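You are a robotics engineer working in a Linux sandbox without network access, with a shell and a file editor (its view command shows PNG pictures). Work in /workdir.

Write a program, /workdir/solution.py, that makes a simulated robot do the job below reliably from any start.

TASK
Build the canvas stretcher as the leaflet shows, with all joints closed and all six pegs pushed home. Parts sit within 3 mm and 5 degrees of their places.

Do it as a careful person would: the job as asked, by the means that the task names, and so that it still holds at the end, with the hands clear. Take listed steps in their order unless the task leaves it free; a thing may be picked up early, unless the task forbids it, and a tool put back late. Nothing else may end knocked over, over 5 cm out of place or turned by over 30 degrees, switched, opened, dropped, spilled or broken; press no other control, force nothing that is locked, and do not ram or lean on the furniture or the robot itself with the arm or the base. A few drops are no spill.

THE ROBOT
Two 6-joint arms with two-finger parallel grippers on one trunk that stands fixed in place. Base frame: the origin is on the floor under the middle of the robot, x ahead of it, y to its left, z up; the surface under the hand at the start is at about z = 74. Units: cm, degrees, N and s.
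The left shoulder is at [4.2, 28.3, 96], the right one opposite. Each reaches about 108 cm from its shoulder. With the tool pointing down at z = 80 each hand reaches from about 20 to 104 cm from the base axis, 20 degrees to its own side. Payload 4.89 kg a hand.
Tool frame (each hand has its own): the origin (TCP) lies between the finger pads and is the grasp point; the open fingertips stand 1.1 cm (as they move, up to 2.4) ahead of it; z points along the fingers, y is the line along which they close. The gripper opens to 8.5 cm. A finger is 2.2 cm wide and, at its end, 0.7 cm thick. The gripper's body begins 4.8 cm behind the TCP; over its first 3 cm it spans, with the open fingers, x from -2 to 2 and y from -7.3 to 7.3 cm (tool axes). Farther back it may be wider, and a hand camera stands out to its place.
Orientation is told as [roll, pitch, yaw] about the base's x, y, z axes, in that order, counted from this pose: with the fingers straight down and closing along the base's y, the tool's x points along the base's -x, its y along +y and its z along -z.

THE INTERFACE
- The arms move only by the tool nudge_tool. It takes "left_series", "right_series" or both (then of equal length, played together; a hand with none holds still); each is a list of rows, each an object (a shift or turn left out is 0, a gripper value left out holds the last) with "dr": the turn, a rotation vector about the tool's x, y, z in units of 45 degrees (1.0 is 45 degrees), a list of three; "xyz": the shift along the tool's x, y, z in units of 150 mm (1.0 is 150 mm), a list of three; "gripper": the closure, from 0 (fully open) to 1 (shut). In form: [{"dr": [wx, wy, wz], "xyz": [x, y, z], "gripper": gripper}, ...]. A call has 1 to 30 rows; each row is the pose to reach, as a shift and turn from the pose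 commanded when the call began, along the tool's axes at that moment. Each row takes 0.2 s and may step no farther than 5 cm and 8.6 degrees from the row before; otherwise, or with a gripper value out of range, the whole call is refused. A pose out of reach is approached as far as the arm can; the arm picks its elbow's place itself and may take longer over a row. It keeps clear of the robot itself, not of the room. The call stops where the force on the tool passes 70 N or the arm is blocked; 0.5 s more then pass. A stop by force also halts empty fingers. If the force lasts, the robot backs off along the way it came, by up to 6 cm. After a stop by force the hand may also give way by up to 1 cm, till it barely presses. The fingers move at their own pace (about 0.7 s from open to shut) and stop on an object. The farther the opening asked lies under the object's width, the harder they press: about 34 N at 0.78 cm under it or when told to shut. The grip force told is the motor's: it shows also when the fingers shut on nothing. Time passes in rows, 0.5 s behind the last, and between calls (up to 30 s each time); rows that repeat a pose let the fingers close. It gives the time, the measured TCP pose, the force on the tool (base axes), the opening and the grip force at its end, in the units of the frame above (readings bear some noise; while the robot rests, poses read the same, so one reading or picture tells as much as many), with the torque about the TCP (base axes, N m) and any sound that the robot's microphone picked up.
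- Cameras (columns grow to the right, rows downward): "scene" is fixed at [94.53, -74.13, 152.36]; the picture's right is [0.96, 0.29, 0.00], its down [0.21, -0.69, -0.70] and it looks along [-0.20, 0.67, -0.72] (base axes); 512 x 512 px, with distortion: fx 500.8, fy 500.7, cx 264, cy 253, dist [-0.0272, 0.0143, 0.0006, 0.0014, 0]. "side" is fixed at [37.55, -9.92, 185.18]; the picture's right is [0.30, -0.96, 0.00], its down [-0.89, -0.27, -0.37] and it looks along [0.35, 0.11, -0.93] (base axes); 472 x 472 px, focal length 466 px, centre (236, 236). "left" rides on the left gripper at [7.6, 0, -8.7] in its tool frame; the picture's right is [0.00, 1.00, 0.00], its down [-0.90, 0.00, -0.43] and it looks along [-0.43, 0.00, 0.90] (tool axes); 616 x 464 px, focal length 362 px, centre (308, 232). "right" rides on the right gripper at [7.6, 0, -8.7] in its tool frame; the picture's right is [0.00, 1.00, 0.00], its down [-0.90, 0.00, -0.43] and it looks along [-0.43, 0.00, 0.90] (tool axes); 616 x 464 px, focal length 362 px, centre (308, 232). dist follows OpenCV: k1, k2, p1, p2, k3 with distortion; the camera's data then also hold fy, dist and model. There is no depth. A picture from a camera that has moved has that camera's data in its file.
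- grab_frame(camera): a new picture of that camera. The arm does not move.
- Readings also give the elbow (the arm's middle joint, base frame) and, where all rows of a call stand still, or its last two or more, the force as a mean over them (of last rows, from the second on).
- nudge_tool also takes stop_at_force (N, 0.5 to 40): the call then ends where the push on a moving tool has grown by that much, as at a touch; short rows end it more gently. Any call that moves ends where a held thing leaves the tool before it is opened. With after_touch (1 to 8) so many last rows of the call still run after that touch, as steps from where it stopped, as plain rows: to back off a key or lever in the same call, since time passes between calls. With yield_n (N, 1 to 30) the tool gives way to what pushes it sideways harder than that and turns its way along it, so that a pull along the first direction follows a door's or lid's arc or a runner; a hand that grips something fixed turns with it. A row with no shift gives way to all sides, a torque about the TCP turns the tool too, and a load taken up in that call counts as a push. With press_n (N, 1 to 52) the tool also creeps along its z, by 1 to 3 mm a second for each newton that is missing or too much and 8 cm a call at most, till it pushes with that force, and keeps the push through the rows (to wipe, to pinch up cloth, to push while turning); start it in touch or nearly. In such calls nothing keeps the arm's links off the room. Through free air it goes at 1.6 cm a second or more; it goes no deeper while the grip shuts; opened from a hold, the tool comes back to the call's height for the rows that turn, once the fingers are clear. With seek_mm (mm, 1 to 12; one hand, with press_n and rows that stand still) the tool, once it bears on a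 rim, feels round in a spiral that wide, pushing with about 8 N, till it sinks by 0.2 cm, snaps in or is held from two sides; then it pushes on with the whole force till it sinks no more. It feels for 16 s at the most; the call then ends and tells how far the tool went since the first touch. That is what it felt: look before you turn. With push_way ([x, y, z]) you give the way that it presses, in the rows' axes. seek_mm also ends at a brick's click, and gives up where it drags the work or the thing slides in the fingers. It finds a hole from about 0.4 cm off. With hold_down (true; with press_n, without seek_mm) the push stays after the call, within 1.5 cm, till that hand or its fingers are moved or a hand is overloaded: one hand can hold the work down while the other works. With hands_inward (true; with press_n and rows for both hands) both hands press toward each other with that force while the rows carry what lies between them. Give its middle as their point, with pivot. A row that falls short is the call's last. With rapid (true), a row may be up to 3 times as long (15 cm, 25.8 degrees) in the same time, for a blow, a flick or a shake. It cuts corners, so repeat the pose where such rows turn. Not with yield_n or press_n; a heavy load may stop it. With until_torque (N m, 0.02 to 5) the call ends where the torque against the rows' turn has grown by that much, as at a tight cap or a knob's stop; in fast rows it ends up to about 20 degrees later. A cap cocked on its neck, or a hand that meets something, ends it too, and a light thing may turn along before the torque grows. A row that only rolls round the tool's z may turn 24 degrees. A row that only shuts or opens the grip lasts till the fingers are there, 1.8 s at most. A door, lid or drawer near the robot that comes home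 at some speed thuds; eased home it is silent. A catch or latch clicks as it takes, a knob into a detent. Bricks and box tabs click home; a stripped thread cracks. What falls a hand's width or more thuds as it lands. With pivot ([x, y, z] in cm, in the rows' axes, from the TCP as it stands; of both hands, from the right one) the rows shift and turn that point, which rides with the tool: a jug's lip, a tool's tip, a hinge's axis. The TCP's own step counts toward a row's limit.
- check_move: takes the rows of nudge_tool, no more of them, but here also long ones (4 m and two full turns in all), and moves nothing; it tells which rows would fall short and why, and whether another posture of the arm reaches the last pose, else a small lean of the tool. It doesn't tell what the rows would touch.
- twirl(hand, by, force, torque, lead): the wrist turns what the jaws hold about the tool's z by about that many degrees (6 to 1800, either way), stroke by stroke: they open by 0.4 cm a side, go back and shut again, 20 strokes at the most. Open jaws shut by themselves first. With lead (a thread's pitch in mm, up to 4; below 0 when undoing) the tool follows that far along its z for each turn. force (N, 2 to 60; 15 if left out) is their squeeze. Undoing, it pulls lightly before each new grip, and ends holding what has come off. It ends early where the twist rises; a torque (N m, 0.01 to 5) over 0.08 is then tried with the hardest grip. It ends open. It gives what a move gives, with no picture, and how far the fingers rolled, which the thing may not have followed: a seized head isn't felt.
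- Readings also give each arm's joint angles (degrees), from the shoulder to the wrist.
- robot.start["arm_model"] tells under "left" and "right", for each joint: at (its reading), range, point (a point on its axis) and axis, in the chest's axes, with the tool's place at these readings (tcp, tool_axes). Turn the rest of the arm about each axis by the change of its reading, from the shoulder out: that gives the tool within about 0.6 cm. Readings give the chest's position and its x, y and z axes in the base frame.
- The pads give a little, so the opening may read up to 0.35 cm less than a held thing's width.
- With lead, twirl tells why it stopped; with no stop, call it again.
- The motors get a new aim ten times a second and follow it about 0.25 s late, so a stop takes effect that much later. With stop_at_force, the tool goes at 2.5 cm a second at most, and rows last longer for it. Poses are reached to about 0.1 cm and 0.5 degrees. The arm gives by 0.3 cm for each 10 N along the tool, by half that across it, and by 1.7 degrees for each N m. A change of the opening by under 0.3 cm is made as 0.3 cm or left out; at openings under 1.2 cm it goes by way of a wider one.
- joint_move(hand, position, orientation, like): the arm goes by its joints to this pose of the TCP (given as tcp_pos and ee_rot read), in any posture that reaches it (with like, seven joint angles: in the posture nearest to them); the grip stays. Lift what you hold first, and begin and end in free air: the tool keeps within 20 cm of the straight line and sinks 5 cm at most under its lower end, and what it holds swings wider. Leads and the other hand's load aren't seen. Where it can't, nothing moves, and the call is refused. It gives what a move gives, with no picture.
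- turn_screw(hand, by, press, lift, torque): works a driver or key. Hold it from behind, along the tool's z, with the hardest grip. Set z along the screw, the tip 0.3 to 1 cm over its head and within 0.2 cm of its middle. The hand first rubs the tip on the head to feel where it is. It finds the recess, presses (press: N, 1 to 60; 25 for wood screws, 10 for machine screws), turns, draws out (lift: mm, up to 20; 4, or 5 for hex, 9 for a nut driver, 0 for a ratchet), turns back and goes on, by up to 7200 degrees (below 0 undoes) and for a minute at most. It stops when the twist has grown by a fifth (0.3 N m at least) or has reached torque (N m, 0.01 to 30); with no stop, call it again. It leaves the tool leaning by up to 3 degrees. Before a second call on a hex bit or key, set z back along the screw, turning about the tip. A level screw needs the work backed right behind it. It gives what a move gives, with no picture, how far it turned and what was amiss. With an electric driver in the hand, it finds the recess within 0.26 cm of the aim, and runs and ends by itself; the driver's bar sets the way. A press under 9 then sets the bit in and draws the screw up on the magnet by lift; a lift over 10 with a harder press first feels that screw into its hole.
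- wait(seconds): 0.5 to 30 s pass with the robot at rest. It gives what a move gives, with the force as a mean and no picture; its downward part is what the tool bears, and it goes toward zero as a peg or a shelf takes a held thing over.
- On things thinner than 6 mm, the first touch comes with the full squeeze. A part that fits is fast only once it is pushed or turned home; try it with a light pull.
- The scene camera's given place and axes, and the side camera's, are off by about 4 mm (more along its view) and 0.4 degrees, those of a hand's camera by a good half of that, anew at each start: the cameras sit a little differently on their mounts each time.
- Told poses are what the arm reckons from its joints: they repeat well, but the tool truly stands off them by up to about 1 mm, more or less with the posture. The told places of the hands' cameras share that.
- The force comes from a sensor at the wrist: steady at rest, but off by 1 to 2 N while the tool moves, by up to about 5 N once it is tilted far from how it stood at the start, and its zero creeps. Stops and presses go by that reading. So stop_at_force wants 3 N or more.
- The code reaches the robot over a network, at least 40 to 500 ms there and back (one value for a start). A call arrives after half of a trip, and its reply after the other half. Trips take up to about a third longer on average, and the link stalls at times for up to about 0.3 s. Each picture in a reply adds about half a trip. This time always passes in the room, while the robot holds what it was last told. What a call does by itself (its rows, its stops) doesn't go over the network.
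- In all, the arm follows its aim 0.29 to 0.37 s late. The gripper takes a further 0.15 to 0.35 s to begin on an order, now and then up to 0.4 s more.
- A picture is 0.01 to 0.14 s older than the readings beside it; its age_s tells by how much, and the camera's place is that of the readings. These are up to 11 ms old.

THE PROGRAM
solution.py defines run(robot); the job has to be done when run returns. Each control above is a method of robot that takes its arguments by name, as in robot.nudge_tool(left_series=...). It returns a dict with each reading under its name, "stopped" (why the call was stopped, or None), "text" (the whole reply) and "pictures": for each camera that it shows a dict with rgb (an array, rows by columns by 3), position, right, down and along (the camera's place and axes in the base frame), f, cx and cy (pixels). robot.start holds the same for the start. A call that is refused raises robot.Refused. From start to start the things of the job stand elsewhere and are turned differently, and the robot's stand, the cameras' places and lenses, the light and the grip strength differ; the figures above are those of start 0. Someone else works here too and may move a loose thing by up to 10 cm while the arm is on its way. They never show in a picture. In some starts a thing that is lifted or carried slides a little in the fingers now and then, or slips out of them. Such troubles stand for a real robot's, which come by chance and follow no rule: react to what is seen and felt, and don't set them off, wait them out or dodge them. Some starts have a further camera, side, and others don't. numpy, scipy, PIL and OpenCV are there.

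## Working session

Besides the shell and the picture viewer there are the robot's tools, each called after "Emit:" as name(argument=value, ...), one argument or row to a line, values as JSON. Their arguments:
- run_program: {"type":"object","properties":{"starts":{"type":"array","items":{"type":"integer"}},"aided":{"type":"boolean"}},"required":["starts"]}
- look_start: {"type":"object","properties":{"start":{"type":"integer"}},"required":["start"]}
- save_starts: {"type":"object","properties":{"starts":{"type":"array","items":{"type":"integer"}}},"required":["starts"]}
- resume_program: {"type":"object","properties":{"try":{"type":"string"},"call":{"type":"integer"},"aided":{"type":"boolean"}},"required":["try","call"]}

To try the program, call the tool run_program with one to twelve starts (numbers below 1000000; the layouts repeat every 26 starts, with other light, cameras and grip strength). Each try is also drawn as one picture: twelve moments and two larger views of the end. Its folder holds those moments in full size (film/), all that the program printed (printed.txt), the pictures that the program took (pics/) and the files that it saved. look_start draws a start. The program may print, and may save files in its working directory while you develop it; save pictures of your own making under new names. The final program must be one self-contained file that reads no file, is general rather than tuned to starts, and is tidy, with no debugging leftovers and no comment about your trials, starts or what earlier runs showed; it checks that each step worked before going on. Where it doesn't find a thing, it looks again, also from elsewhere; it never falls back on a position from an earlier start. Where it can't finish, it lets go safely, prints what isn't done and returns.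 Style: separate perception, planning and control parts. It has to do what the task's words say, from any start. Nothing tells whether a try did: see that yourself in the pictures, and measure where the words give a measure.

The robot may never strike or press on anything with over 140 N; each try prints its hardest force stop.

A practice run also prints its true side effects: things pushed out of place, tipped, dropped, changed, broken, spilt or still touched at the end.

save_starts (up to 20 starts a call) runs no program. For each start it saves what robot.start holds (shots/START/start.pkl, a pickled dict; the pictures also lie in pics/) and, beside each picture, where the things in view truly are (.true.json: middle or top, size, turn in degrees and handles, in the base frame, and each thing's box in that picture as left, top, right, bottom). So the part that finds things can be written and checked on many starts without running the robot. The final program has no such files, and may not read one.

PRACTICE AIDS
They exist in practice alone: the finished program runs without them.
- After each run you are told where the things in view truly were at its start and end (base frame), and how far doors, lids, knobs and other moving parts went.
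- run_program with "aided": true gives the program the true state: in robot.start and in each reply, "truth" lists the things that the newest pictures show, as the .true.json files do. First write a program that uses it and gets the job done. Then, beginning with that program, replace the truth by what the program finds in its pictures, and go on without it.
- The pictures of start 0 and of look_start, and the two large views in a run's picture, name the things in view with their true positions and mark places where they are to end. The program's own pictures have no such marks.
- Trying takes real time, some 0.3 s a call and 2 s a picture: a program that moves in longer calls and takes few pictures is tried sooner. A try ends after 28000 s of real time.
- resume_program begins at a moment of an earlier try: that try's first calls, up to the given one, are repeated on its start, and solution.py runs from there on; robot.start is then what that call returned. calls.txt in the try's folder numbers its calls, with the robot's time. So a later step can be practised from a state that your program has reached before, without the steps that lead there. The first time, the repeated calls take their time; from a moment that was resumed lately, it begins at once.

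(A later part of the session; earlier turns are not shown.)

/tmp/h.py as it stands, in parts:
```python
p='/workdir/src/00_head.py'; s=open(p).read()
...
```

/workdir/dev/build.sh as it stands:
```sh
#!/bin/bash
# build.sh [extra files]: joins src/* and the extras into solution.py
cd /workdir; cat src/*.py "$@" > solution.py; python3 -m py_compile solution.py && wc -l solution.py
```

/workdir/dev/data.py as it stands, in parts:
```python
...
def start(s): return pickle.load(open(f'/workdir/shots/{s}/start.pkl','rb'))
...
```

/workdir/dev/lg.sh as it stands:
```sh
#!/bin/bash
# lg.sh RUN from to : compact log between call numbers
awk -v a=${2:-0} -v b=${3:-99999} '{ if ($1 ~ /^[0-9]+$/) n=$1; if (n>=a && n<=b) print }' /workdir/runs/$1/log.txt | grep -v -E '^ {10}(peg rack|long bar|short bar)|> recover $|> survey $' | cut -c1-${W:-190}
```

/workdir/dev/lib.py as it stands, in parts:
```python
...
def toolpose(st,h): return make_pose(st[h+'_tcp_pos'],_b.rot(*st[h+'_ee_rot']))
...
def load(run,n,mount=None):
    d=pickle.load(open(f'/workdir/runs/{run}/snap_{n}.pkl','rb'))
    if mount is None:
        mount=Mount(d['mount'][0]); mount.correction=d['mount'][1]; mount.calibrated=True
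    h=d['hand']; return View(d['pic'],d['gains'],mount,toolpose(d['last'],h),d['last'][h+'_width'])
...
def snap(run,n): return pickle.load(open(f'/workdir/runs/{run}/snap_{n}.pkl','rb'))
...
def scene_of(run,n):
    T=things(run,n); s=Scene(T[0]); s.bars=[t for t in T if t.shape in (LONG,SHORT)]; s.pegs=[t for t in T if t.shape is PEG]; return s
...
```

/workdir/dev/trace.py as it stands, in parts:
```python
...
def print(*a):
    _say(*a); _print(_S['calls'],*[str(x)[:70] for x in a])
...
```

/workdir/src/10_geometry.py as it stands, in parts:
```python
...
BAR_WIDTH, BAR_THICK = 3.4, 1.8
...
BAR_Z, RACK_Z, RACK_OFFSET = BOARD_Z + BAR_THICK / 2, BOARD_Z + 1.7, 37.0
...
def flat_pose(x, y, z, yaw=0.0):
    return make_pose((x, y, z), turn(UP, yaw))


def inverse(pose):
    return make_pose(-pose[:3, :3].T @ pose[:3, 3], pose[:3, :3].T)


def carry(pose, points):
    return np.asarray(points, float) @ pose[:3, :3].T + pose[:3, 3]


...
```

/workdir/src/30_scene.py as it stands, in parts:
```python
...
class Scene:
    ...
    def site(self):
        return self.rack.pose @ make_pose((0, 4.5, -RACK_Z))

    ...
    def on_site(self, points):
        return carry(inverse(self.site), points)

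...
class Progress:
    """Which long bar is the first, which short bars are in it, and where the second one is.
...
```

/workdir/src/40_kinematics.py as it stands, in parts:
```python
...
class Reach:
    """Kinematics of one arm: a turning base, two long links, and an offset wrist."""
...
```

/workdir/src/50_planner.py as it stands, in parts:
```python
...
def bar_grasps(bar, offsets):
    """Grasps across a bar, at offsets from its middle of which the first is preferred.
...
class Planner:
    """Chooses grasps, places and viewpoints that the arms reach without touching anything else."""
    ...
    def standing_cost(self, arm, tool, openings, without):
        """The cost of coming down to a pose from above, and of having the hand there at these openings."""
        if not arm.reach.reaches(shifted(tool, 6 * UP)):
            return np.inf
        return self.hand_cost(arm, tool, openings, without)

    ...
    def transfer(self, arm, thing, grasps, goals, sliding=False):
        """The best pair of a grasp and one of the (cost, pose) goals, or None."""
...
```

```bash
cd /workdir/dev; cat > /tmp/s.py <<'E'
from lib import *
for run,n in (('036_start140',55),('037_start166',84),('037_start166',85)):
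    sc=scene_of(run,n); st=Progress(sc); pl=Planner(sc)
    d=snap(run,n)
    class A: pass
    arm=A(); arm.reach=Reach(np.array([4.2,-28.3,96.0]),-1); arm.pose=toolpose(d['last'],'right')
    bar=st.first; bar.pose=st.frame
    print(run,n,'A',sc.on_site(bar.middle),'pegs',[sc.on_site(p.middle)[:2].round(1).tolist() for p in sc.pegs])
    seat=sc.site@flat_pose(0,BAR_WIDTH/2+0.03,BAR_Z)
    t=pl.transfer(arm,bar,bar_grasps(bar,(0, -4, 4, -6.5, 6.5, -9, 9, -11.5, 11.5, -13, 13)),[(0.0,seat)],sliding=True)
    print(t and (t.grasp.cost,carry(inverse(bar.pose),t.grasp.tool[:3,3]),t.grasp.opening))
    for off in (-9,-11.5,-13):
        g=next(iter(bar_grasps(bar,(off,)))); tool=seat@inverse(g.held)
        print(off,pl.standing_cost(arm,g.tool,(g.opening,g.width),[bar]),pl.standing_cost(arm,tool,(g.opening,g.width),[bar]))
E
PYTHONPATH=.:$PYTHONPATH python /tmp/s.py; python -c "
import pickle;d=pickle.load(open('/workdir/shots/10/start.pkl','rb'));print(d['chest position'],d['chest axes'],d['arm_model']['right']['point'][0])"; W=200 ./lg.sh 037_start166 344 361
```

```text
036_start140 55 A [-6.69   1.742 75.8  ] pegs [[-10.4, -9.8], [10.4, -9.8], [14.4, -4.7], [14.4, -9.8], [-10.4, -4.8], [-13.8, -6.5]]
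(np.float64(5.12062383246411), array([-11.5 ,  -0.  ,   1.68]), 5.4)
-9 0.0 inf
-11.5 0.0 0.0
-13 0.0 0.0
037_start166 84 A [-6.544  1.743 75.8  ] pegs [[10.5, -4.9], [14.6, -4.9], [-10.4, -4.9], [10.6, -10.0], [-13.7, -6.5], [-10.3, -9.9]]
(np.float64(5.121185273524208), array([-11.5 ,   0.  ,   1.68]), 5.4)
-9 0.0 inf
-11.5 0.0 0.0
-13 0.0 0.0
037_start166 85 A [ 0.007  4.118 75.8  ] pegs [[10.4, -4.9], [14.5, -4.9], [-10.5, -4.9], [10.5, -10.0], [-13.7, -6.6], [-10.4, -9.9]]
(np.float64(4.973299579964738), array([-11.5 ,  -0.  ,   1.68]), 5.4)
-9 3.1325217861113543 inf
-11.5 0.0 0.0
-13 0.0 0.0
[0.0, -0.01, 96.01] [[1.0, 0.0004, 0.0], [-0.0004, 1.0, 0.0], [0.0, 0.0, 1.0]] [6.0, -42.0, 0.0]
 344 < join_short #82 A [-6.56 1.74 75.80 yaw 0.17] rack [32.55 -79.19 76.60 yaw -44.83] gaps {1: 0.058}
 344 > seat_first [32.29 -70.14 75.80 yaw -44.66][36.94 -74.78 75.80 yaw -44.83]
 346   < inspect #83 right long bar [32.31 -70.15 75.80 yaw -44.64] 
 351   < take #84 right w 3.39 open 4.4 cost 6.0 at [ 25.89 -63.85  77.54] yaw -45 lean 0 F [ 0.5 -0.5 -0.6]
 361   < review #86 A [-0.07 4.18 75.80 yaw 0.49] rack [32.54 -79.26 76.60 yaw -44.98] gaps {1: -0.069}
 361 > seat_first [38.63 -73.06 75.80 yaw -44.50][36.95 -74.85 75.80 yaw -44.98]
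```

```bash
cd /workdir/dev; sed -i 's/\[4.2,-28.3,96.0\]/[6.0,-42.0,96.0]/; s/print(off,pl.standing_cost/print(off,"spare",arm.reach.spare(g.tool).round(1),pl.standing_cost/' /tmp/s.py; PYTHONPATH=.:$PYTHONPATH python /tmp/s.py | head -10
```

```text
036_start140 55 A [-6.69   1.742 75.8  ] pegs [[-10.4, -9.8], [10.4, -9.8], [14.4, -4.7], [14.4, -9.8], [-10.4, -4.8], [-13.8, -6.5]]
None
-9 spare 1.0 0.5318681203632885 inf
-11.5 spare -1.5 inf 0.0
-13 spare -3.0 inf 0.0
037_start166 84 A [-6.544  1.743 75.8  ] pegs [[10.5, -4.9], [14.6, -4.9], [-10.4, -4.9], [10.6, -10.0], [-13.7, -6.5], [-10.3, -9.9]]
None
-9 spare 1.0 0.45899887551732377 inf
-11.5 spare -1.5 inf 0.0
-13 spare -3.0 inf 0.0
```

```bash
cd /workdir; dev/build.sh; cp solution.py /tmp/final_candidate.py; md5sum solution.py; grep -n -E "open\(|pickle|truth|import " solution.py; grep -n "print(" solution.py
```

```text
2419 solution.py
5a87e2cf319550cb193df9eaacdef499  solution.py
10:import contextlib
11:import functools
12:import itertools
13:from collections import namedtuple
15:import cv2
16:import numpy as np
17:from scipy import ndimage
18:from scipy.spatial import ConvexHull
19:from scipy.spatial.transform import Rotation
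2002:                print(f"Looking again: {trouble}")
2415:        print("The stretcher is built: all joints are closed and all six pegs are home.")
2417:        print(f"Stopped: {fault}. Not done: {job.left_to_do()}.")
```

Emit:
run_program(
  starts=[5000,5001,5002,5003,5004,5005,5006,5007,5008],
)

```text
start 5000: the program ran to its end; ended at 1405 s after 669 calls; force stops 0; side effects: none; picture: runs/038_start5000/film.png
truly, at the start (base frame, cm): long stretcher bar middle [73.2, -12.8, 75.8], turned 50.0 degrees; short stretcher bar middle [67.2, 27.0, 75.8], turned -119.0 degrees; short stretcher bar middle [79.0, 29.0, 75.8], turned -90.0 degrees; short stretcher bar middle [88.5, 37.9, 75.8], turned -99.0 degrees; stretcher peg middle [91.8, -31.6, 76.3], turned 38.0 degrees; stretcher peg middle [92.4, -10.0, 76.3], turned 124.0 degrees; stretcher peg middle [94.8, -14.2, 76.3], turned -64.0 degrees; stretcher peg middle [63.9, -29.9, 76.3], turned -15.0 degrees; stretcher peg middle [95.9, -26.7, 75.4], turned -73.0 degrees; stretcher peg middle [77.3, -28.9, 76.3], turned 126.0 degrees; long stretcher bar middle [79.0, 10.0, 75.8], turned -90.0 degrees; stretcher work board middle [79.0, -1.0, 75.3], turned -90.0 degrees
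truly, at the end (base frame, cm): long stretcher bar middle [79.2, -31.8, 75.8], turned 90.0 degrees; short stretcher bar middle [79.1, -21.5, 75.8], turned -90.0 degrees; short stretcher bar middle [92.4, -21.5, 75.8], turned -90.0 degrees; short stretcher bar middle [65.8, -21.5, 75.8], turned 90.0 degrees; stretcher peg middle [79.1, -11.2, 76.5], turned 61.0 degrees; stretcher peg middle [65.9, -31.8, 76.5], turned 99.0 degrees; stretcher peg middle [92.5, -31.8, 76.5], turned -81.0 degrees; stretcher peg middle [92.4, -11.2, 76.5], turned 0.0 degrees; stretcher peg middle [65.8, -11.2, 76.5], turned -40.0 degrees; stretcher peg middle [79.2, -31.8, 76.5], turned 119.0 degrees; long stretcher bar middle [79.1, -11.2, 75.8], turned -90.0 degrees
The stretcher is built: all joints are closed and all six pegs are home.

start 5001: the program ran to its end; ended at 1226 s after 627 calls; force stops 0; side effects: none; picture: runs/038_start5001/film.png
truly, at the start (base frame, cm): long stretcher bar middle [73.5, -7.9, 75.8], turned 69.0 degrees; short stretcher bar middle [62.1, 30.0, 75.5], turned -90.0 degrees; short stretcher bar middle [77.9, 32.1, 75.8], turned -82.0 degrees; short stretcher bar middle [92.7, 35.6, 75.8], turned 47.0 degrees; stretcher peg middle [70.0, -30.6, 76.3], turned 45.0 degrees; stretcher peg middle [89.5, -35.4, 76.3], turned -47.0 degrees; stretcher peg middle [74.3, -30.4, 76.3], turned 114.0 degrees; stretcher peg middle [90.1, -44.1, 76.3], turned -147.0 degrees; stretcher peg middle [93.6, -40.1, 76.3], turned -51.0 degrees; stretcher peg middle [66.7, -19.2, 76.3], turned 159.0 degrees; long stretcher bar middle [79.0, 10.0, 75.8], turned -90.0 degrees; stretcher work board middle [79.0, -1.0, 75.3], turned -90.0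 degrees
truly, at the end (base frame, cm): long stretcher bar middle [79.1, -31.8, 75.8], turned 90.0 degrees; short stretcher bar middle [79.1, -21.5, 75.8], turned -90.0 degrees; short stretcher bar middle [92.4, -21.5, 75.8], turned -90.0 degrees; short stretcher bar middle [65.8, -21.4, 75.8], turned -90.0 degrees; stretcher peg middle [92.4, -31.8, 76.5], turned 75.0 degrees; stretcher peg middle [79.2, -11.2, 76.5], turned -32.0 degrees; stretcher peg middle [79.1, -31.8, 76.5], turned 124.0 degrees; stretcher peg middle [92.5, -11.2, 76.5], turned -121.0 degrees; stretcher peg middle [65.9, -11.1, 76.5], turned -28.0 degrees; stretcher peg middle [65.8, -31.7, 76.5], turned 152.0 degrees; long stretcher bar middle [79.2, -11.1, 75.8], turned -90.0 degrees
The stretcher is built: all joints are closed and all six pegs are home.

start 5002: the program ran to its end; ended at 1305 s after 707 calls; force stops 0; side effects: none; picture: runs/038_start5002/film.png
truly, at the start (base frame, cm): long stretcher bar middle [38.7, -68.9, 75.8], turned -152.0 degrees; short stretcher bar middle [78.7, -20.3, 75.8], turned -147.0 degrees; short stretcher bar middle [79.9, -31.8, 75.8], turned -135.0 degrees; short stretcher bar middle [88.8, -35.7, 75.8], turned -139.0 degrees; stretcher peg middle [45.7, -61.2, 76.3], turned 80.0 degrees; stretcher peg middle [41.0, -59.0, 76.3], turned -107.0 degrees; stretcher peg middle [21.5, -70.8, 76.3], turned -111.0 degrees; stretcher peg middle [39.3, -52.9, 76.3], turned -70.0 degrees; stretcher peg middle [28.8, -70.5, 76.3], turned -135.0 degrees; stretcher peg middle [44.3, -53.7, 76.3], turned 177.0 degrees; long stretcher bar middle [61.5, -48.8, 75.8], turned -111.0 degrees; stretcher work board middle [58.7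, -53.0, 75.3], turned -135.0 degrees; stretcher leaflet middle [88.2, -70.2, 87.3], turned -122.0 degrees
truly, at the end (base frame, cm): long stretcher bar middle [37.0, -75.0, 75.8], turned -135.0 degrees; short stretcher bar middle [34.8, -58.2, 75.8], turned -135.0 degrees; short stretcher bar middle [53.7, -77.0, 75.8], turned -135.0 degrees; short stretcher bar middle [44.2, -67.6, 75.8], turned -135.0 degrees; stretcher peg middle [46.4, -84.3, 76.5], turned 70.0 degrees; stretcher peg middle [27.6, -65.6, 76.5], turned -125.0 degrees; stretcher peg middle [61.0, -69.7, 76.5], turned -60.0 degrees; stretcher peg middle [37.0, -75.0, 76.5], turned -75.0 degrees; stretcher peg middle [42.1, -51.0, 76.5], turned -90.0 degrees; stretcher peg middle [51.5, -60.3, 76.5], turned 164.0 degrees; long stretcher bar middle [51.6, -60.3, 75.8], turned -135.0 degrees
Looking again: the right hand lost what it held
The stretcher is built: all joints are closed and all six pegs are home.

start 5003: the program ran to its end; ended at 1628 s after 719 calls; force stops 0; side effects: none; picture: runs/038_start5003/film.png
truly, at the start (base frame, cm): long stretcher bar middle [79.0, -25.0, 75.8], turned -90.0 degrees; short stretcher bar middle [70.5, -0.1, 75.8], turned 18.0 degrees; short stretcher bar middle [81.0, 32.1, 75.8], turned 102.0 degrees; short stretcher bar middle [89.0, 29.0, 75.8], turned -90.0 degrees; stretcher peg middle [87.2, -28.7, 76.3], turned 173.0 degrees; stretcher peg middle [66.5, -39.1, 76.3], turned -168.0 degrees; stretcher peg middle [94.3, -20.1, 76.3], turned 163.0 degrees; stretcher peg middle [73.5, -18.1, 76.3], turned 89.0 degrees; stretcher peg middle [73.7, -29.6, 76.3], turned -11.0 degrees; stretcher peg middle [84.8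, -19.1, 76.3], turned 150.0 degrees; long stretcher bar middle [79.0, 10.0, 75.8], turned -90.0 degrees; stretcher work board middle [79.0, -1.0, 75.3], turned -90.0 degrees
truly, at the end (base frame, cm): long stretcher bar middle [79.0, -31.7, 75.8], turned -90.0 degrees; short stretcher bar middle [92.1, -21.4, 75.8], turned -90.0 degrees; short stretcher bar middle [65.5, -21.5, 75.8], turned 90.0 degrees; short stretcher bar middle [78.8, -21.4, 75.8], turned -90.0 degrees; stretcher peg middle [79.0, -31.8, 76.5], turned 168.0 degrees; stretcher peg middle [92.1, -11.0, 76.5], turned -150.0 degrees; stretcher peg middle [78.8, -11.1, 76.5], turned -179.0 degrees; stretcher peg middle [92.3, -31.6, 76.5], turned 76.0 degrees; stretcher peg middle [65.5, -11.3, 76.5], turned 75.0 degrees; stretcher peg middle [65.7, -31.8, 76.5], turned 136.0 degrees; long stretcher bar middle [78.8, -11.1, 75.8], turned -90.0 degrees
The stretcher is built: all joints are closed and all six pegs are home.

start 5004: the program ran to its end; ended at 1546 s after 763 calls; force stops 0; side effects: none; picture: runs/038_start5004/film.png
truly, at the start (base frame, cm): long stretcher bar middle [94.4, -35.5, 75.8], turned 94.0 degrees; short stretcher bar middle [69.7, -0.1, 75.8], turned 83.0 degrees; short stretcher bar middle [87.3, 8.7, 75.8], turned -91.0 degrees; short stretcher bar middle [94.4, 33.7, 75.8], turned -131.0 degrees; stretcher peg middle [73.9, -35.3, 76.3], turned -46.0 degrees; stretcher peg middle [93.5, -40.5, 76.3], turned -76.0 degrees; stretcher peg middle [67.2, -26.2, 75.4], turned 24.0 degrees; stretcher peg middle [81.2, -57.6, 74.7], turned -174.0 degrees; stretcher peg middle [70.1, -36.6, 76.3], turned 115.0 degrees; stretcher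 peg middle [69.7, -49.1, 76.3], turned 79.0 degrees; long stretcher bar middle [85.0, -23.1, 75.8], turned -114.0 degrees; stretcher work board middle [84.0, -6.0, 75.3], turned -90.0 degrees
truly, at the end (base frame, cm): long stretcher bar middle [84.1, -36.7, 75.8], turned 90.0 degrees; short stretcher bar middle [84.2, -26.4, 75.8], turned 90.0 degrees; short stretcher bar middle [97.5, -26.5, 75.8], turned -90.0 degrees; short stretcher bar middle [70.8, -26.3, 75.8], turned -90.0 degrees; stretcher peg middle [70.9, -15.9, 76.5], turned -30.0 degrees; stretcher peg middle [84.1, -36.7, 76.5], turned -79.0 degrees; stretcher peg middle [97.4, -36.8, 76.5], turned 30.0 degrees; stretcher peg middle [84.2, -16.0, 76.5], turned 150.0 degrees; stretcher peg middle [70.8, -36.6, 76.5], turned 119.0 degrees; stretcher peg middle [97.5, -16.1, 76.5], turned 118.0 degrees; long stretcher bar middle [84.2, -16.0, 75.8], turned 90.0 degrees
Looking again: the grip on a long bar failed
The stretcher is built: all joints are closed and all six pegs are home.

start 5005: the program ran to its end; ended at 1368 s after 693 calls; force stops 0; side effects: none; picture: runs/038_start5005/film.png
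truly, at the start (base frame, cm): long stretcher bar middle [85.9, -16.1, 75.8], turned 9.0 degrees; short stretcher bar middle [66.3, 32.5, 75.8], turned 100.0 degrees; short stretcher bar middle [79.3, 30.3, 75.8], turned -85.0 degrees; short stretcher bar middle [94.0, 29.0, 75.8], turned -55.0 degrees; stretcher peg middle [67.3, -40.8, 76.3], turned -143.0 degrees; stretcher peg middle [74.4, -26.1, 76.3], turned -110.0 degrees; stretcher peg middle [79.3, -21.3, 76.3], turned -69.0 degrees; stretcher peg middle [65.6, -14.1, 76.3], turned -67.0 degrees; stretcher peg middle [80.1, -34.5, 76.3], turned -10.0 degrees; stretcher peg middle [68.5, -17.1, 76.3], turned 144.0 degrees; long stretcher bar middle [79.0, 5.0, 75.8], turned -90.0 degrees; stretcher work board middle [79.0, -6.0, 75.3], turned -90.0 degrees
truly, at the end (base frame, cm): long stretcher bar middle [79.2, -36.7, 75.8], turned 90.0 degrees; short stretcher bar middle [65.8, -26.4, 75.8], turned 90.0 degrees; short stretcher bar middle [79.1, -26.4, 75.8], turned 90.0 degrees; short stretcher bar middle [92.4, -26.4, 75.8], turned -90.0 degrees; stretcher peg middle [92.4, -16.0, 76.5], turned -111.0 degrees; stretcher peg middle [92.4, -36.7, 76.5], turned -132.0 degrees; stretcher peg middle [65.8, -16.1, 76.5], turned -71.0 degrees; stretcher peg middle [79.1, -16.1, 76.5], turned -90.0 degrees; stretcher peg middle [79.2, -36.8, 76.5], turned -15.0 degrees; stretcher peg middle [65.8, -36.7, 76.5], turned 133.0 degrees; long stretcher bar middle [79.1, -16.1, 75.8], turned -90.0 degrees
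The stretcher is built: all joints are closed and all six pegs are home.

start 5006: the program ran to its end; ended at 1531 s after 770 calls; force stops 0; side effects: none; picture: runs/038_start5006/film.png
truly, at the start (base frame, cm): long stretcher bar middle [65.7, -37.3, 75.8], turned -179.0 degrees; short stretcher bar middle [61.9, 26.3, 75.5], turned -90.0 degrees; short stretcher bar middle [79.0, 29.0, 75.8], turned -90.0 degrees; short stretcher bar middle [86.4, 30.3, 75.8], turned 98.0 degrees; stretcher peg middle [93.9, -17.2, 76.3], turned 55.0 degrees; stretcher peg middle [87.2, -10.2, 76.3], turned -167.0 degrees; stretcher peg middle [73.2, -29.5, 76.3], turned 54.0 degrees; stretcher peg middle [91.5, -37.5, 76.3], turned -65.0 degrees; stretcher peg middle [80.5, -19.7, 76.3], turned -108.0 degrees; stretcher peg middle [83.6, -44.0, 76.3], turned -177.0 degrees; long stretcher bar middle [81.0, 6.4, 75.8], turned -117.0 degrees
truly, at the end (base frame, cm): long stretcher bar middle [79.3, -31.9, 75.8], turned 90.0 degrees; short stretcher bar middle [79.3, -21.5, 75.8], turned -90.0 degrees; short stretcher bar middle [92.6, -21.4, 75.8], turned -90.0 degrees; short stretcher bar middle [66.0, -21.6, 75.8], turned 90.0 degrees; stretcher peg middle [65.9, -11.3, 76.5], turned 61.0 degrees; stretcher peg middle [66.0, -31.8, 76.5], turned 176.0 degrees; stretcher peg middle [92.5, -11.1, 76.5], turned 58.0 degrees; stretcher peg middle [79.3, -31.9, 76.5], turned -68.0 degrees; stretcher peg middle [92.6, -31.8, 76.5], turned -120.0 degrees; stretcher peg middle [79.3, -11.2, 76.5], turned -150.0 degrees; long stretcher bar middle [79.2, -11.2, 75.8], turned -90.0 degrees
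Looking again: a short bar is in the way and cannot be moved
Looking again: a short bar is in the way and cannot be moved
Looking again: a short bar is in the way and cannot be moved
The stretcher is built: all joints are closed and all six pegs are home.

start 5007: the program ran to its end; ended at 1579 s after 811 calls; force stops 0; side effects: none; picture: runs/038_start5007/film.png
truly, at the start (base frame, cm): long stretcher bar middle [89.6, -42.1, 75.8], turned -3.0 degrees; short stretcher bar middle [70.6, 30.3, 75.8], turned -117.0 degrees; short stretcher bar middle [82.2, 27.4, 75.8], turned -95.0 degrees; short stretcher bar middle [89.0, 24.0, 75.8], turned -90.0 degrees; stretcher peg middle [68.5, -26.0, 76.3], turned 146.0 degrees; stretcher peg middle [64.5, -25.3, 76.3], turned 39.0 degrees; stretcher peg middle [79.0, -16.7, 76.3], turned -36.0 degrees; stretcher peg middle [77.9, -53.1, 74.7], turned -6.0 degrees; stretcher peg middle [69.7, -20.7, 76.3], turned 140.0 degrees; stretcher peg middle [64.0, -36.2, 76.3], turned 95.0 degrees; long stretcher bar middle [71.5, -3.5, 75.8], turned -3.0 degrees; stretcher work board middle [79.0, -6.0, 75.3], turned -90.0 degrees
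truly, at the end (base frame, cm): long stretcher bar middle [79.3, -36.8, 75.8], turned 90.0 degrees; short stretcher bar middle [66.0, -26.5, 75.8], turned -90.0 degrees; short stretcher bar middle [79.3, -26.5, 75.8], turned -90.0 degrees; short stretcher bar middle [92.6, -26.5, 75.8], turned 90.0 degrees; stretcher peg middle [92.6, -36.7, 76.5], turned 139.0 degrees; stretcher peg middle [79.3, -36.8, 76.5], turned 31.0 degrees; stretcher peg middle [65.9, -16.3, 76.5], turned -29.0 degrees; stretcher peg middle [92.6, -16.2, 76.5], turned 90.0 degrees; stretcher peg middle [65.9, -36.8, 76.5], turned 60.0 degrees; stretcher peg middle [79.2, -16.2, 76.5], turned 116.0 degrees; long stretcher bar middle [79.3, -16.2, 75.8], turned -90.0 degrees
Looking again: the right hand lost what it held
Looking again: the grip on a short bar failed
Looking again: the right hand lost what it held
The stretcher is built: all joints are closed and all six pegs are home.

start 5008: the program ran to its end; ended at 1342 s after 669 calls; force stops 0; side effects: none; picture: runs/038_start5008/film.png
truly, at the start (base frame, cm): long stretcher bar middle [79.0, -25.0, 75.8], turned -90.0 degrees; short stretcher bar middle [69.0, 29.0, 75.8], turned -90.0 degrees; short stretcher bar middle [78.3, 35.2, 75.8], turned 95.0 degrees; short stretcher bar middle [86.9, 26.3, 75.8], turned 104.0 degrees; stretcher peg middle [64.0, -40.4, 76.3], turned 167.0 degrees; stretcher peg middle [64.3, -43.8, 76.3], turned 34.0 degrees; stretcher peg middle [91.3, -8.5, 76.3], turned 64.0 degrees; stretcher peg middle [65.3, -34.9, 76.3], turned 27.0 degrees; stretcher peg middle [78.4, -14.9, 76.3], turned 86.0 degrees; stretcher peg middle [92.4, -43.4, 76.3], turned -139.0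 degrees; long stretcher bar middle [78.3, 3.0, 75.8], turned 116.0 degrees; stretcher work board middle [79.0, -1.0, 75.3], turned -90.0 degrees
truly, at the end (base frame, cm): long stretcher bar middle [79.4, -31.8, 75.8], turned -90.0 degrees; short stretcher bar middle [79.4, -21.4, 75.8], turned -90.0 degrees; short stretcher bar middle [66.1, -21.5, 75.8], turned 90.0 degrees; short stretcher bar middle [92.7, -21.4, 75.8], turned 90.0 degrees; stretcher peg middle [92.7, -11.1, 76.5], turned -177.0 degrees; stretcher peg middle [66.1, -11.2, 76.5], turned 70.0 degrees; stretcher peg middle [66.1, -31.8, 76.5], turned 30.0 degrees; stretcher peg middle [79.4, -11.2, 76.5], turned 59.0 degrees; stretcher peg middle [79.4, -31.8, 76.5], turned 67.0 degrees; stretcher peg middle [92.7, -31.8, 76.5], turned -128.0 degrees; long stretcher bar middle [79.4, -11.1, 75.8], turned 90.0 degrees
The stretcher is built: all joints are closed and all six pegs are home.
```

```bash
cd /workdir; md5sum solution.py /tmp/final_candidate.py; wc solution.py; ls
```

```text
5a87e2cf319550cb193df9eaacdef499  solution.py
5a87e2cf319550cb193df9eaacdef499  /tmp/final_candidate.py
  2419  14559 120780 solution.py
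__pycache__
dev
pics
runs
shots
solution.py
src
start0
view
```

Emit:
run_program(
  starts=[5009,5010,5011,5012,5013,5014,5015,5016,5017],
)

```text
start 5009: the program ran to its end; ended at 1256 s after 679 calls; force stops 0; side effects: none; picture: runs/039_start5009/film.png
truly, at the start (base frame, cm): long stretcher bar middle [79.2, -2.5, 75.8], turned 67.0 degrees; short stretcher bar middle [73.1, 31.1, 75.8], turned -90.0 degrees; short stretcher bar middle [80.9, 30.2, 75.8], turned 86.0 degrees; short stretcher bar middle [93.1, 36.6, 75.8], turned -104.0 degrees; stretcher peg middle [79.2, -15.6, 76.3], turned 55.0 degrees; stretcher peg middle [72.1, -21.4, 76.3], turned 80.0 degrees; stretcher peg middle [62.1, -12.5, 75.4], turned 82.0 degrees; stretcher peg middle [85.8, -17.2, 76.3], turned 29.0 degrees; stretcher peg middle [94.8, -37.4, 76.3], turned 6.0 degrees; stretcher peg middle [91.7, -26.1, 76.3], turned -60.0 degrees; long stretcher bar middle [79.0, 10.0, 75.8], turned -90.0 degrees; stretcher work board middle [79.0, -1.0, 75.3], turned -90.0 degrees
truly, at the end (base frame, cm): long stretcher bar middle [79.0, -31.8, 75.8], turned 90.0 degrees; short stretcher bar middle [79.0, -21.5, 75.8], turned -90.0 degrees; short stretcher bar middle [92.3, -21.5, 75.8], turned 90.0 degrees; short stretcher bar middle [65.7, -21.5, 75.8], turned 90.0 degrees; stretcher peg middle [79.0, -31.8, 76.5], turned 46.0 degrees; stretcher peg middle [79.1, -11.1, 76.5], turned 90.0 degrees; stretcher peg middle [65.8, -11.1, 76.5], turned 91.0 degrees; stretcher peg middle [92.3, -31.7, 76.5], turned 11.0 degrees; stretcher peg middle [92.4, -11.2, 76.5], turned 29.0 degrees; stretcher peg middle [65.7, -31.8, 76.5], turned -60.0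 degrees; long stretcher bar middle [79.1, -11.1, 75.8], turned -90.0 degrees
The stretcher is built: all joints are closed and all six pegs are home.

start 5010: the program ran to its end; ended at 1450 s after 738 calls; force stops 0; side effects: none; picture: runs/039_start5010/film.png
truly, at the start (base frame, cm): long stretcher bar middle [79.0, -30.0, 75.8], turned -90.0 degrees; short stretcher bar middle [64.8, 24.5, 75.8], turned -94.0 degrees; short stretcher bar middle [78.8, 29.1, 75.8], turned -107.0 degrees; short stretcher bar middle [83.7, 0.6, 75.8], turned -85.0 degrees; stretcher peg middle [77.5, -13.8, 76.3], turned 107.0 degrees; stretcher peg middle [74.3, -13.3, 76.3], turned 62.0 degrees; stretcher peg middle [88.1, -39.0, 76.3], turned -156.0 degrees; stretcher peg middle [93.3, -48.3, 76.3], turned -151.0 degrees; stretcher peg middle [78.6, -49.2, 76.3], turned -84.0 degrees; stretcher peg middle [65.1, -38.1, 76.3], turned 119.0 degrees; long stretcher bar middle [90.8, -7.4, 75.8], turned 179.0 degrees
truly, at the end (base frame, cm): long stretcher bar middle [79.2, -36.8, 75.8], turned -90.0 degrees; short stretcher bar middle [65.9, -26.5, 75.8], turned -90.0 degrees; short stretcher bar middle [79.2, -26.5, 75.8], turned -90.0 degrees; short stretcher bar middle [92.5, -26.4, 75.8], turned -90.0 degrees; stretcher peg middle [79.3, -36.7, 76.5], turned 91.0 degrees; stretcher peg middle [79.1, -16.2, 76.5], turned 61.0 degrees; stretcher peg middle [92.5, -36.7, 76.5], turned -148.0 degrees; stretcher peg middle [65.9, -36.8, 76.5], turned -150.0 degrees; stretcher peg middle [92.4, -16.1, 76.5], turned -60.0 degrees; stretcher peg middle [65.8, -16.2, 76.5], turned 134.0 degrees; long stretcher bar middle [79.1, -16.1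, 75.8], turned 90.0 degrees
Looking again: things are not where they were
The stretcher is built: all joints are closed and all six pegs are home.

start 5011: the program ran to its end; ended at 1852 s after 963 calls; force stops 0; side effects: none; picture: runs/039_start5011/film.png
truly, at the start (base frame, cm): long stretcher bar middle [89.0, -25.0, 75.8], turned -90.0 degrees; short stretcher bar middle [79.0, 29.0, 75.8], turned -90.0 degrees; short stretcher bar middle [90.9, 32.1, 75.8], turned 101.0 degrees; short stretcher bar middle [103.1, 27.1, 75.8], turned 93.0 degrees; stretcher peg middle [75.1, -42.1, 76.3], turned -65.0 degrees; stretcher peg middle [83.1, -17.8, 76.3], turned -14.0 degrees; stretcher peg middle [91.2, -13.7, 76.3], turned 18.0 degrees; stretcher peg middle [97.1, -33.1, 76.4], turned 102.0 degrees; stretcher peg middle [85.3, -13.5, 76.3], turned 9.0 degrees; stretcher peg middle [73.5, -33.8, 76.3], turned -78.0 degrees; long stretcher bar middle [88.7, -0.7, 75.8], turned 58.0 degrees
truly, at the end (base frame, cm): long stretcher bar middle [89.2, -31.7, 75.8], turned -90.0 degrees; short stretcher bar middle [89.0, -21.5, 75.8], turned -89.0 degrees; short stretcher bar middle [75.7, -21.6, 75.8], turned 91.0 degrees; short stretcher bar middle [102.3, -21.4, 75.8], turned 91.0 degrees; stretcher peg middle [75.6, -11.3, 76.5], turned 31.0 degrees; stretcher peg middle [88.9, -11.2, 76.5], turned 0.0 degrees; stretcher peg middle [102.5, -31.6, 76.5], turned 5.0 degrees; stretcher peg middle [75.9, -31.9, 76.5], turned 89.0 degrees; stretcher peg middle [102.2, -11.1, 76.5], turned 81.0 degrees; stretcher peg middle [89.2, -31.7, 76.5], turned -78.0 degrees; long stretcher bar middle [88.9, -11.1, 75.8], turned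 90.0 degrees
Looking again: the right hand lost what it held
Looking again: the right hand lost what it held
Looking again: the right hand lost what it held
The stretcher is built: all joints are closed and all six pegs are home.

start 5012: the program ran to its end; ended at 1216 s after 605 calls; force stops 0; side effects: none; picture: runs/039_start5012/film.png
truly, at the start (base frame, cm): long stretcher bar middle [79.0, -25.0, 75.8], turned -90.0 degrees; short stretcher bar middle [63.4, 15.2, 75.8], turned 93.0 degrees; short stretcher bar middle [78.7, 38.7, 75.8], turned 89.0 degrees; short stretcher bar middle [93.5, 33.2, 75.8], turned -37.0 degrees; stretcher peg middle [68.9, -18.1, 76.3], turned -123.0 degrees; stretcher peg middle [78.1, -30.2, 76.3], turned -64.0 degrees; stretcher peg middle [68.3, -14.2, 76.3], turned 130.0 degrees; stretcher peg middle [81.1, -44.4, 76.3], turned 72.0 degrees; stretcher peg middle [69.3, -32.3, 76.3], turned 21.0 degrees; stretcher peg middle [94.4, -33.2, 76.3], turned -108.0 degrees; long stretcher bar middle [86.9, -2.2, 75.8], turned -163.0 degrees; stretcher work board middle [79.0, -1.0, 75.3], turned -90.0 degrees
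truly, at the end (base frame, cm): long stretcher bar middle [79.0, -31.7, 75.8], turned -90.0 degrees; short stretcher bar middle [92.2, -21.3, 75.8], turned 91.0 degrees; short stretcher bar middle [78.7, 38.7, 75.8], turned 89.0 degrees; short stretcher bar middle [79.0, -22.4, 76.7], turned -89.0 degrees; stretcher peg middle [68.7, -38.4, 76.3], turned -152.0 degrees; stretcher peg middle [68.5, -43.3, 76.3], turned -79.0 degrees; stretcher peg middle [89.4, -43.3, 76.3], turned 131.0 degrees; stretcher peg middle [81.1, -44.4, 76.3], turned 72.0 degrees; stretcher peg middle [64.7, -43.3, 76.3], turned 22.0 degrees; stretcher peg middle [93.4, -38.3, 76.3], turned -108.0 degrees; long stretcher bar middle [79.0, 12.4, 75.8], turned -135.0 degrees
Looking again: a short bar is not seen where it should be
Looking again: a short bar is joined to another and cannot be lifted
Looking again: a short bar is joined to another and cannot be lifted
Looking again: a short bar is joined to another and cannot be lifted
Looking again: a short bar is joined to another and cannot be lifted
Looking again: a short bar is joined to another and cannot be lifted
Looking again: a short bar is joined to another and cannot be lifted
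Looking again: a short bar is joined to another and cannot be lifted
Looking again: a short bar is joined to another and cannot be lifted
Looking again: a short bar is joined to another and cannot be lifted
Looking again: a short bar is joined to another and cannot be lifted
Looking again: a short bar is joined to another and cannot be lifted
Stopped: the work makes no headway. Not done: 2 short bars to join, the second long bar to join, 6 pegs to push home.

start 5013: the program ran to its end; ended at 1866 s after 801 calls; force stops 0; side effects: none; picture: runs/039_start5013/film.png
truly, at the start (base frame, cm): long stretcher bar middle [84.0, -25.0, 75.8], turned -90.0 degrees; short stretcher bar middle [77.0, 26.3, 75.8], turned 89.0 degrees; short stretcher bar middle [83.7, 36.0, 75.8], turned 92.0 degrees; short stretcher bar middle [94.0, 29.0, 75.8], turned -90.0 degrees; stretcher peg middle [85.8, -14.9, 76.3], turned 9.0 degrees; stretcher peg middle [69.6, -20.0, 76.3], turned 171.0 degrees; stretcher peg middle [70.5, -10.9, 76.3], turned -158.0 degrees; stretcher peg middle [72.4, -15.1, 76.3], turned -27.0 degrees; stretcher peg middle [72.0, -41.8, 76.3], turned 93.0 degrees; stretcher peg middle [75.4, -17.7, 76.3], turned -98.0 degrees; long stretcher bar middle [88.3, 0.0, 75.8], turned 49.0 degrees
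truly, at the end (base frame, cm): long stretcher bar middle [84.0, -31.9, 75.8], turned -90.0 degrees; short stretcher bar middle [97.2, -21.6, 75.8], turned 91.0 degrees; short stretcher bar middle [70.6, -21.6, 75.8], turned 91.0 degrees; short stretcher bar middle [83.9, -21.6, 75.8], turned -89.0 degrees; stretcher peg middle [97.3, -31.9, 76.5], turned 12.0 degrees; stretcher peg middle [83.7, -11.3, 76.5], turned 177.0 degrees; stretcher peg middle [97.0, -11.3, 76.5], turned -161.0 degrees; stretcher peg middle [84.0, -31.9, 76.5], turned -29.0 degrees; stretcher peg middle [70.4, -11.3, 76.5], turned -5.0 degrees; stretcher peg middle [70.7, -31.9, 76.5], turned -124.0 degrees; long stretcher bar middle [83.7, -11.3, 75.8], turned 90.0 degrees
Looking again: a long bar is not seen where it should be
The stretcher is built: all joints are closed and all six pegs are home.

start 5014: the program ran to its end; ended at 1197 s after 649 calls; force stops 0; side effects: none; picture: runs/039_start5014/film.png
truly, at the start (base frame, cm): long stretcher bar middle [81.4, -1.2, 75.8], turned -95.0 degrees; short stretcher bar middle [67.8, 38.4, 75.8], turned 81.0 degrees; short stretcher bar middle [74.9, 31.0, 75.8], turned 87.0 degrees; short stretcher bar middle [89.1, 36.5, 75.8], turned -114.0 degrees; stretcher peg middle [76.9, -13.6, 76.3], turned 2.0 degrees; stretcher peg middle [78.4, -19.2, 76.3], turned -135.0 degrees; stretcher peg middle [73.3, -15.8, 76.3], turned 99.0 degrees; stretcher peg middle [79.6, -44.9, 76.3], turned 44.0 degrees; stretcher peg middle [85.9, -19.0, 76.3], turned 62.0 degrees; stretcher peg middle [93.0, -21.5, 76.3], turned 152.0 degrees; long stretcher bar middle [79.0, 10.0, 75.8], turned -90.0 degrees; stretcher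 work board middle [79.0, -1.0, 75.3], turned -90.0 degrees
truly, at the end (base frame, cm): long stretcher bar middle [79.2, -31.7, 75.8], turned -90.0 degrees; short stretcher bar middle [65.8, -21.5, 75.8], turned 90.0 degrees; short stretcher bar middle [92.4, -21.4, 75.8], turned 90.0 degrees; short stretcher bar middle [79.1, -21.4, 75.8], turned 90.0 degrees; stretcher peg middle [79.1, -31.7, 76.5], turned -10.0 degrees; stretcher peg middle [65.9, -31.8, 76.5], turned -150.0 degrees; stretcher peg middle [65.8, -11.1, 76.5], turned 89.0 degrees; stretcher peg middle [92.4, -11.1, 76.5], turned 75.0 degrees; stretcher peg middle [92.4, -31.7, 76.5], turned 44.0 degrees; stretcher peg middle [79.2, -11.1, 76.5], turned 150.0 degrees; long stretcher bar middle [79.2, -11.1, 75.8], turned -90.0 degrees
The stretcher is built: all joints are closed and all six pegs are home.

start 5015: the program ran to its end; ended at 1636 s after 751 calls; force stops 0; side effects: none; picture: runs/039_start5015/film.png
truly, at the start (base frame, cm): long stretcher bar middle [79.0, -25.0, 75.8], turned -90.0 degrees; short stretcher bar middle [65.2, 31.9, 75.8], turned 70.0 degrees; short stretcher bar middle [79.1, 23.8, 75.8], turned 80.0 degrees; short stretcher bar middle [90.8, 37.5, 75.8], turned -98.0 degrees; stretcher peg middle [62.1, -18.8, 75.4], turned -178.0 degrees; stretcher peg middle [87.9, -9.8, 76.3], turned 21.0 degrees; stretcher peg middle [73.7, -11.0, 76.3], turned -66.0 degrees; stretcher peg middle [81.7, -28.9, 76.3], turned 22.0 degrees; stretcher peg middle [78.9, -19.4, 76.3], turned -176.0 degrees; stretcher peg middle [87.9, -29.1, 76.3], turned -164.0 degrees; long stretcher bar middle [81.0, 4.1, 75.8], turned -98.0 degrees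; stretcher work board middle [79.0, -1.0, 75.3], turned -90.0 degrees
truly, at the end (base frame, cm): long stretcher bar middle [79.3, -31.8, 75.8], turned -90.0 degrees; short stretcher bar middle [79.2, -21.5, 75.8], turned 90.0 degrees; short stretcher bar middle [92.5, -21.4, 75.8], turned 90.0 degrees; short stretcher bar middle [65.9, -21.5, 75.8], turned -90.0 degrees; stretcher peg middle [92.4, -11.1, 76.5], turned -177.0 degrees; stretcher peg middle [79.3, -31.8, 76.5], turned 0.0 degrees; stretcher peg middle [79.1, -11.2, 76.5], turned -59.0 degrees; stretcher peg middle [65.8, -11.2, 76.5], turned -42.0 degrees; stretcher peg middle [66.0, -31.8, 76.5], turned 174.0 degrees; stretcher peg middle [92.6, -31.7, 76.5], turned -166.0 degrees; long stretcher bar middle [79.1, -11.2, 75.8], turned -90.0 degrees
The stretcher is built: all joints are closed and all six pegs are home.

start 5016: the program ran to its end; ended at 1409 s after 708 calls; force stops 0; side effects: none; picture: runs/039_start5016/film.png
truly, at the start (base frame, cm): long stretcher bar middle [81.3, -33.0, 75.8], turned -96.0 degrees; short stretcher bar middle [66.9, 29.7, 75.8], turned -52.0 degrees; short stretcher bar middle [79.0, 24.0, 75.8], turned -90.0 degrees; short stretcher bar middle [89.5, 7.5, 75.8], turned -77.0 degrees; stretcher peg middle [80.1, -15.8, 76.3], turned -112.0 degrees; stretcher peg middle [78.3, -48.4, 76.3], turned 166.0 degrees; stretcher peg middle [91.1, -20.0, 76.3], turned -129.0 degrees; stretcher peg middle [89.3, -46.4, 76.3], turned 93.0 degrees; stretcher peg middle [95.9, -42.5, 75.4], turned -145.0 degrees; stretcher peg middle [70.1, -48.6, 76.3], turned 148.0 degrees; long stretcher bar middle [70.8, -6.1, 75.8], turned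 -9.0 degrees; stretcher work board middle [79.0, -6.0, 75.3], turned -90.0 degrees
truly, at the end (base frame, cm): long stretcher bar middle [79.0, -36.8, 75.8], turned -90.0 degrees; short stretcher bar middle [65.7, -26.5, 75.8], turned -90.0 degrees; short stretcher bar middle [79.0, -26.5, 75.8], turned -90.0 degrees; short stretcher bar middle [92.3, -26.4, 75.8], turned -90.0 degrees; stretcher peg middle [79.0, -16.2, 76.5], turned -96.0 degrees; stretcher peg middle [92.3, -36.8, 76.5], turned -180.0 degrees; stretcher peg middle [65.7, -36.8, 76.5], turned -120.0 degrees; stretcher peg middle [79.1, -36.8, 76.5], turned 90.0 degrees; stretcher peg middle [92.3, -16.1, 76.5], turned -134.0 degrees; stretcher peg middle [65.7, -16.1, 76.5], turned 177.0 degrees; long stretcher bar middle [79.0, -16.1, 75.8], turned -90.0 degrees
Looking again: the right hand lost what it held
Looking again: the right hand lost what it held
The stretcher is built: all joints are closed and all six pegs are home.

start 5017: the program ran to its end; ended at 1718 s after 908 calls; force stops 0; side effects: none; picture: runs/039_start5017/film.png
truly, at the start (base frame, cm): long stretcher bar middle [89.4, -40.7, 75.8], turned 166.0 degrees; short stretcher bar middle [65.9, 37.7, 75.8], turned 96.0 degrees; short stretcher bar middle [79.0, 29.0, 75.8], turned -90.0 degrees; short stretcher bar middle [89.5, 33.6, 75.8], turned -78.0 degrees; stretcher peg middle [72.2, -45.7, 75.4], turned -97.0 degrees; stretcher peg middle [69.0, -33.6, 76.3], turned 119.0 degrees; stretcher peg middle [90.2, -12.1, 76.3], turned 154.0 degrees; stretcher peg middle [67.8, -24.8, 76.3], turned 34.0 degrees; stretcher peg middle [70.9, -29.4, 76.3], turned 115.0 degrees; stretcher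 peg middle [70.0, -41.8, 76.3], turned 119.0 degrees; long stretcher bar middle [76.0, -6.9, 75.8], turned 31.0 degrees; stretcher work board middle [79.0, -1.0, 75.3], turned -90.0 degrees
truly, at the end (base frame, cm): long stretcher bar middle [79.1, -31.8, 75.8], turned 90.0 degrees; short stretcher bar middle [65.8, -21.4, 75.8], turned 90.0 degrees; short stretcher bar middle [92.4, -21.4, 75.8], turned -90.0 degrees; short stretcher bar middle [79.1, -21.4, 75.8], turned -90.0 degrees; stretcher peg middle [79.1, -11.1, 76.5], turned -77.0 degrees; stretcher peg middle [65.7, -11.1, 76.5], turned 131.0 degrees; stretcher peg middle [92.3, -31.7, 76.5], turned 135.0 degrees; stretcher peg middle [79.1, -31.8, 76.5], turned 15.0 degrees; stretcher peg middle [65.8, -31.8, 76.5], turned 111.0 degrees; stretcher peg middle [92.4, -11.1, 76.5], turned 150.0 degrees; long stretcher bar middle [79.1, -11.0, 75.8], turned 90.0 degrees
Looking again: things are not where they were
Looking again: the grip on a long bar failed
Looking again: things are not where they were
The stretcher is built: all joints are closed and all six pegs are home.
```

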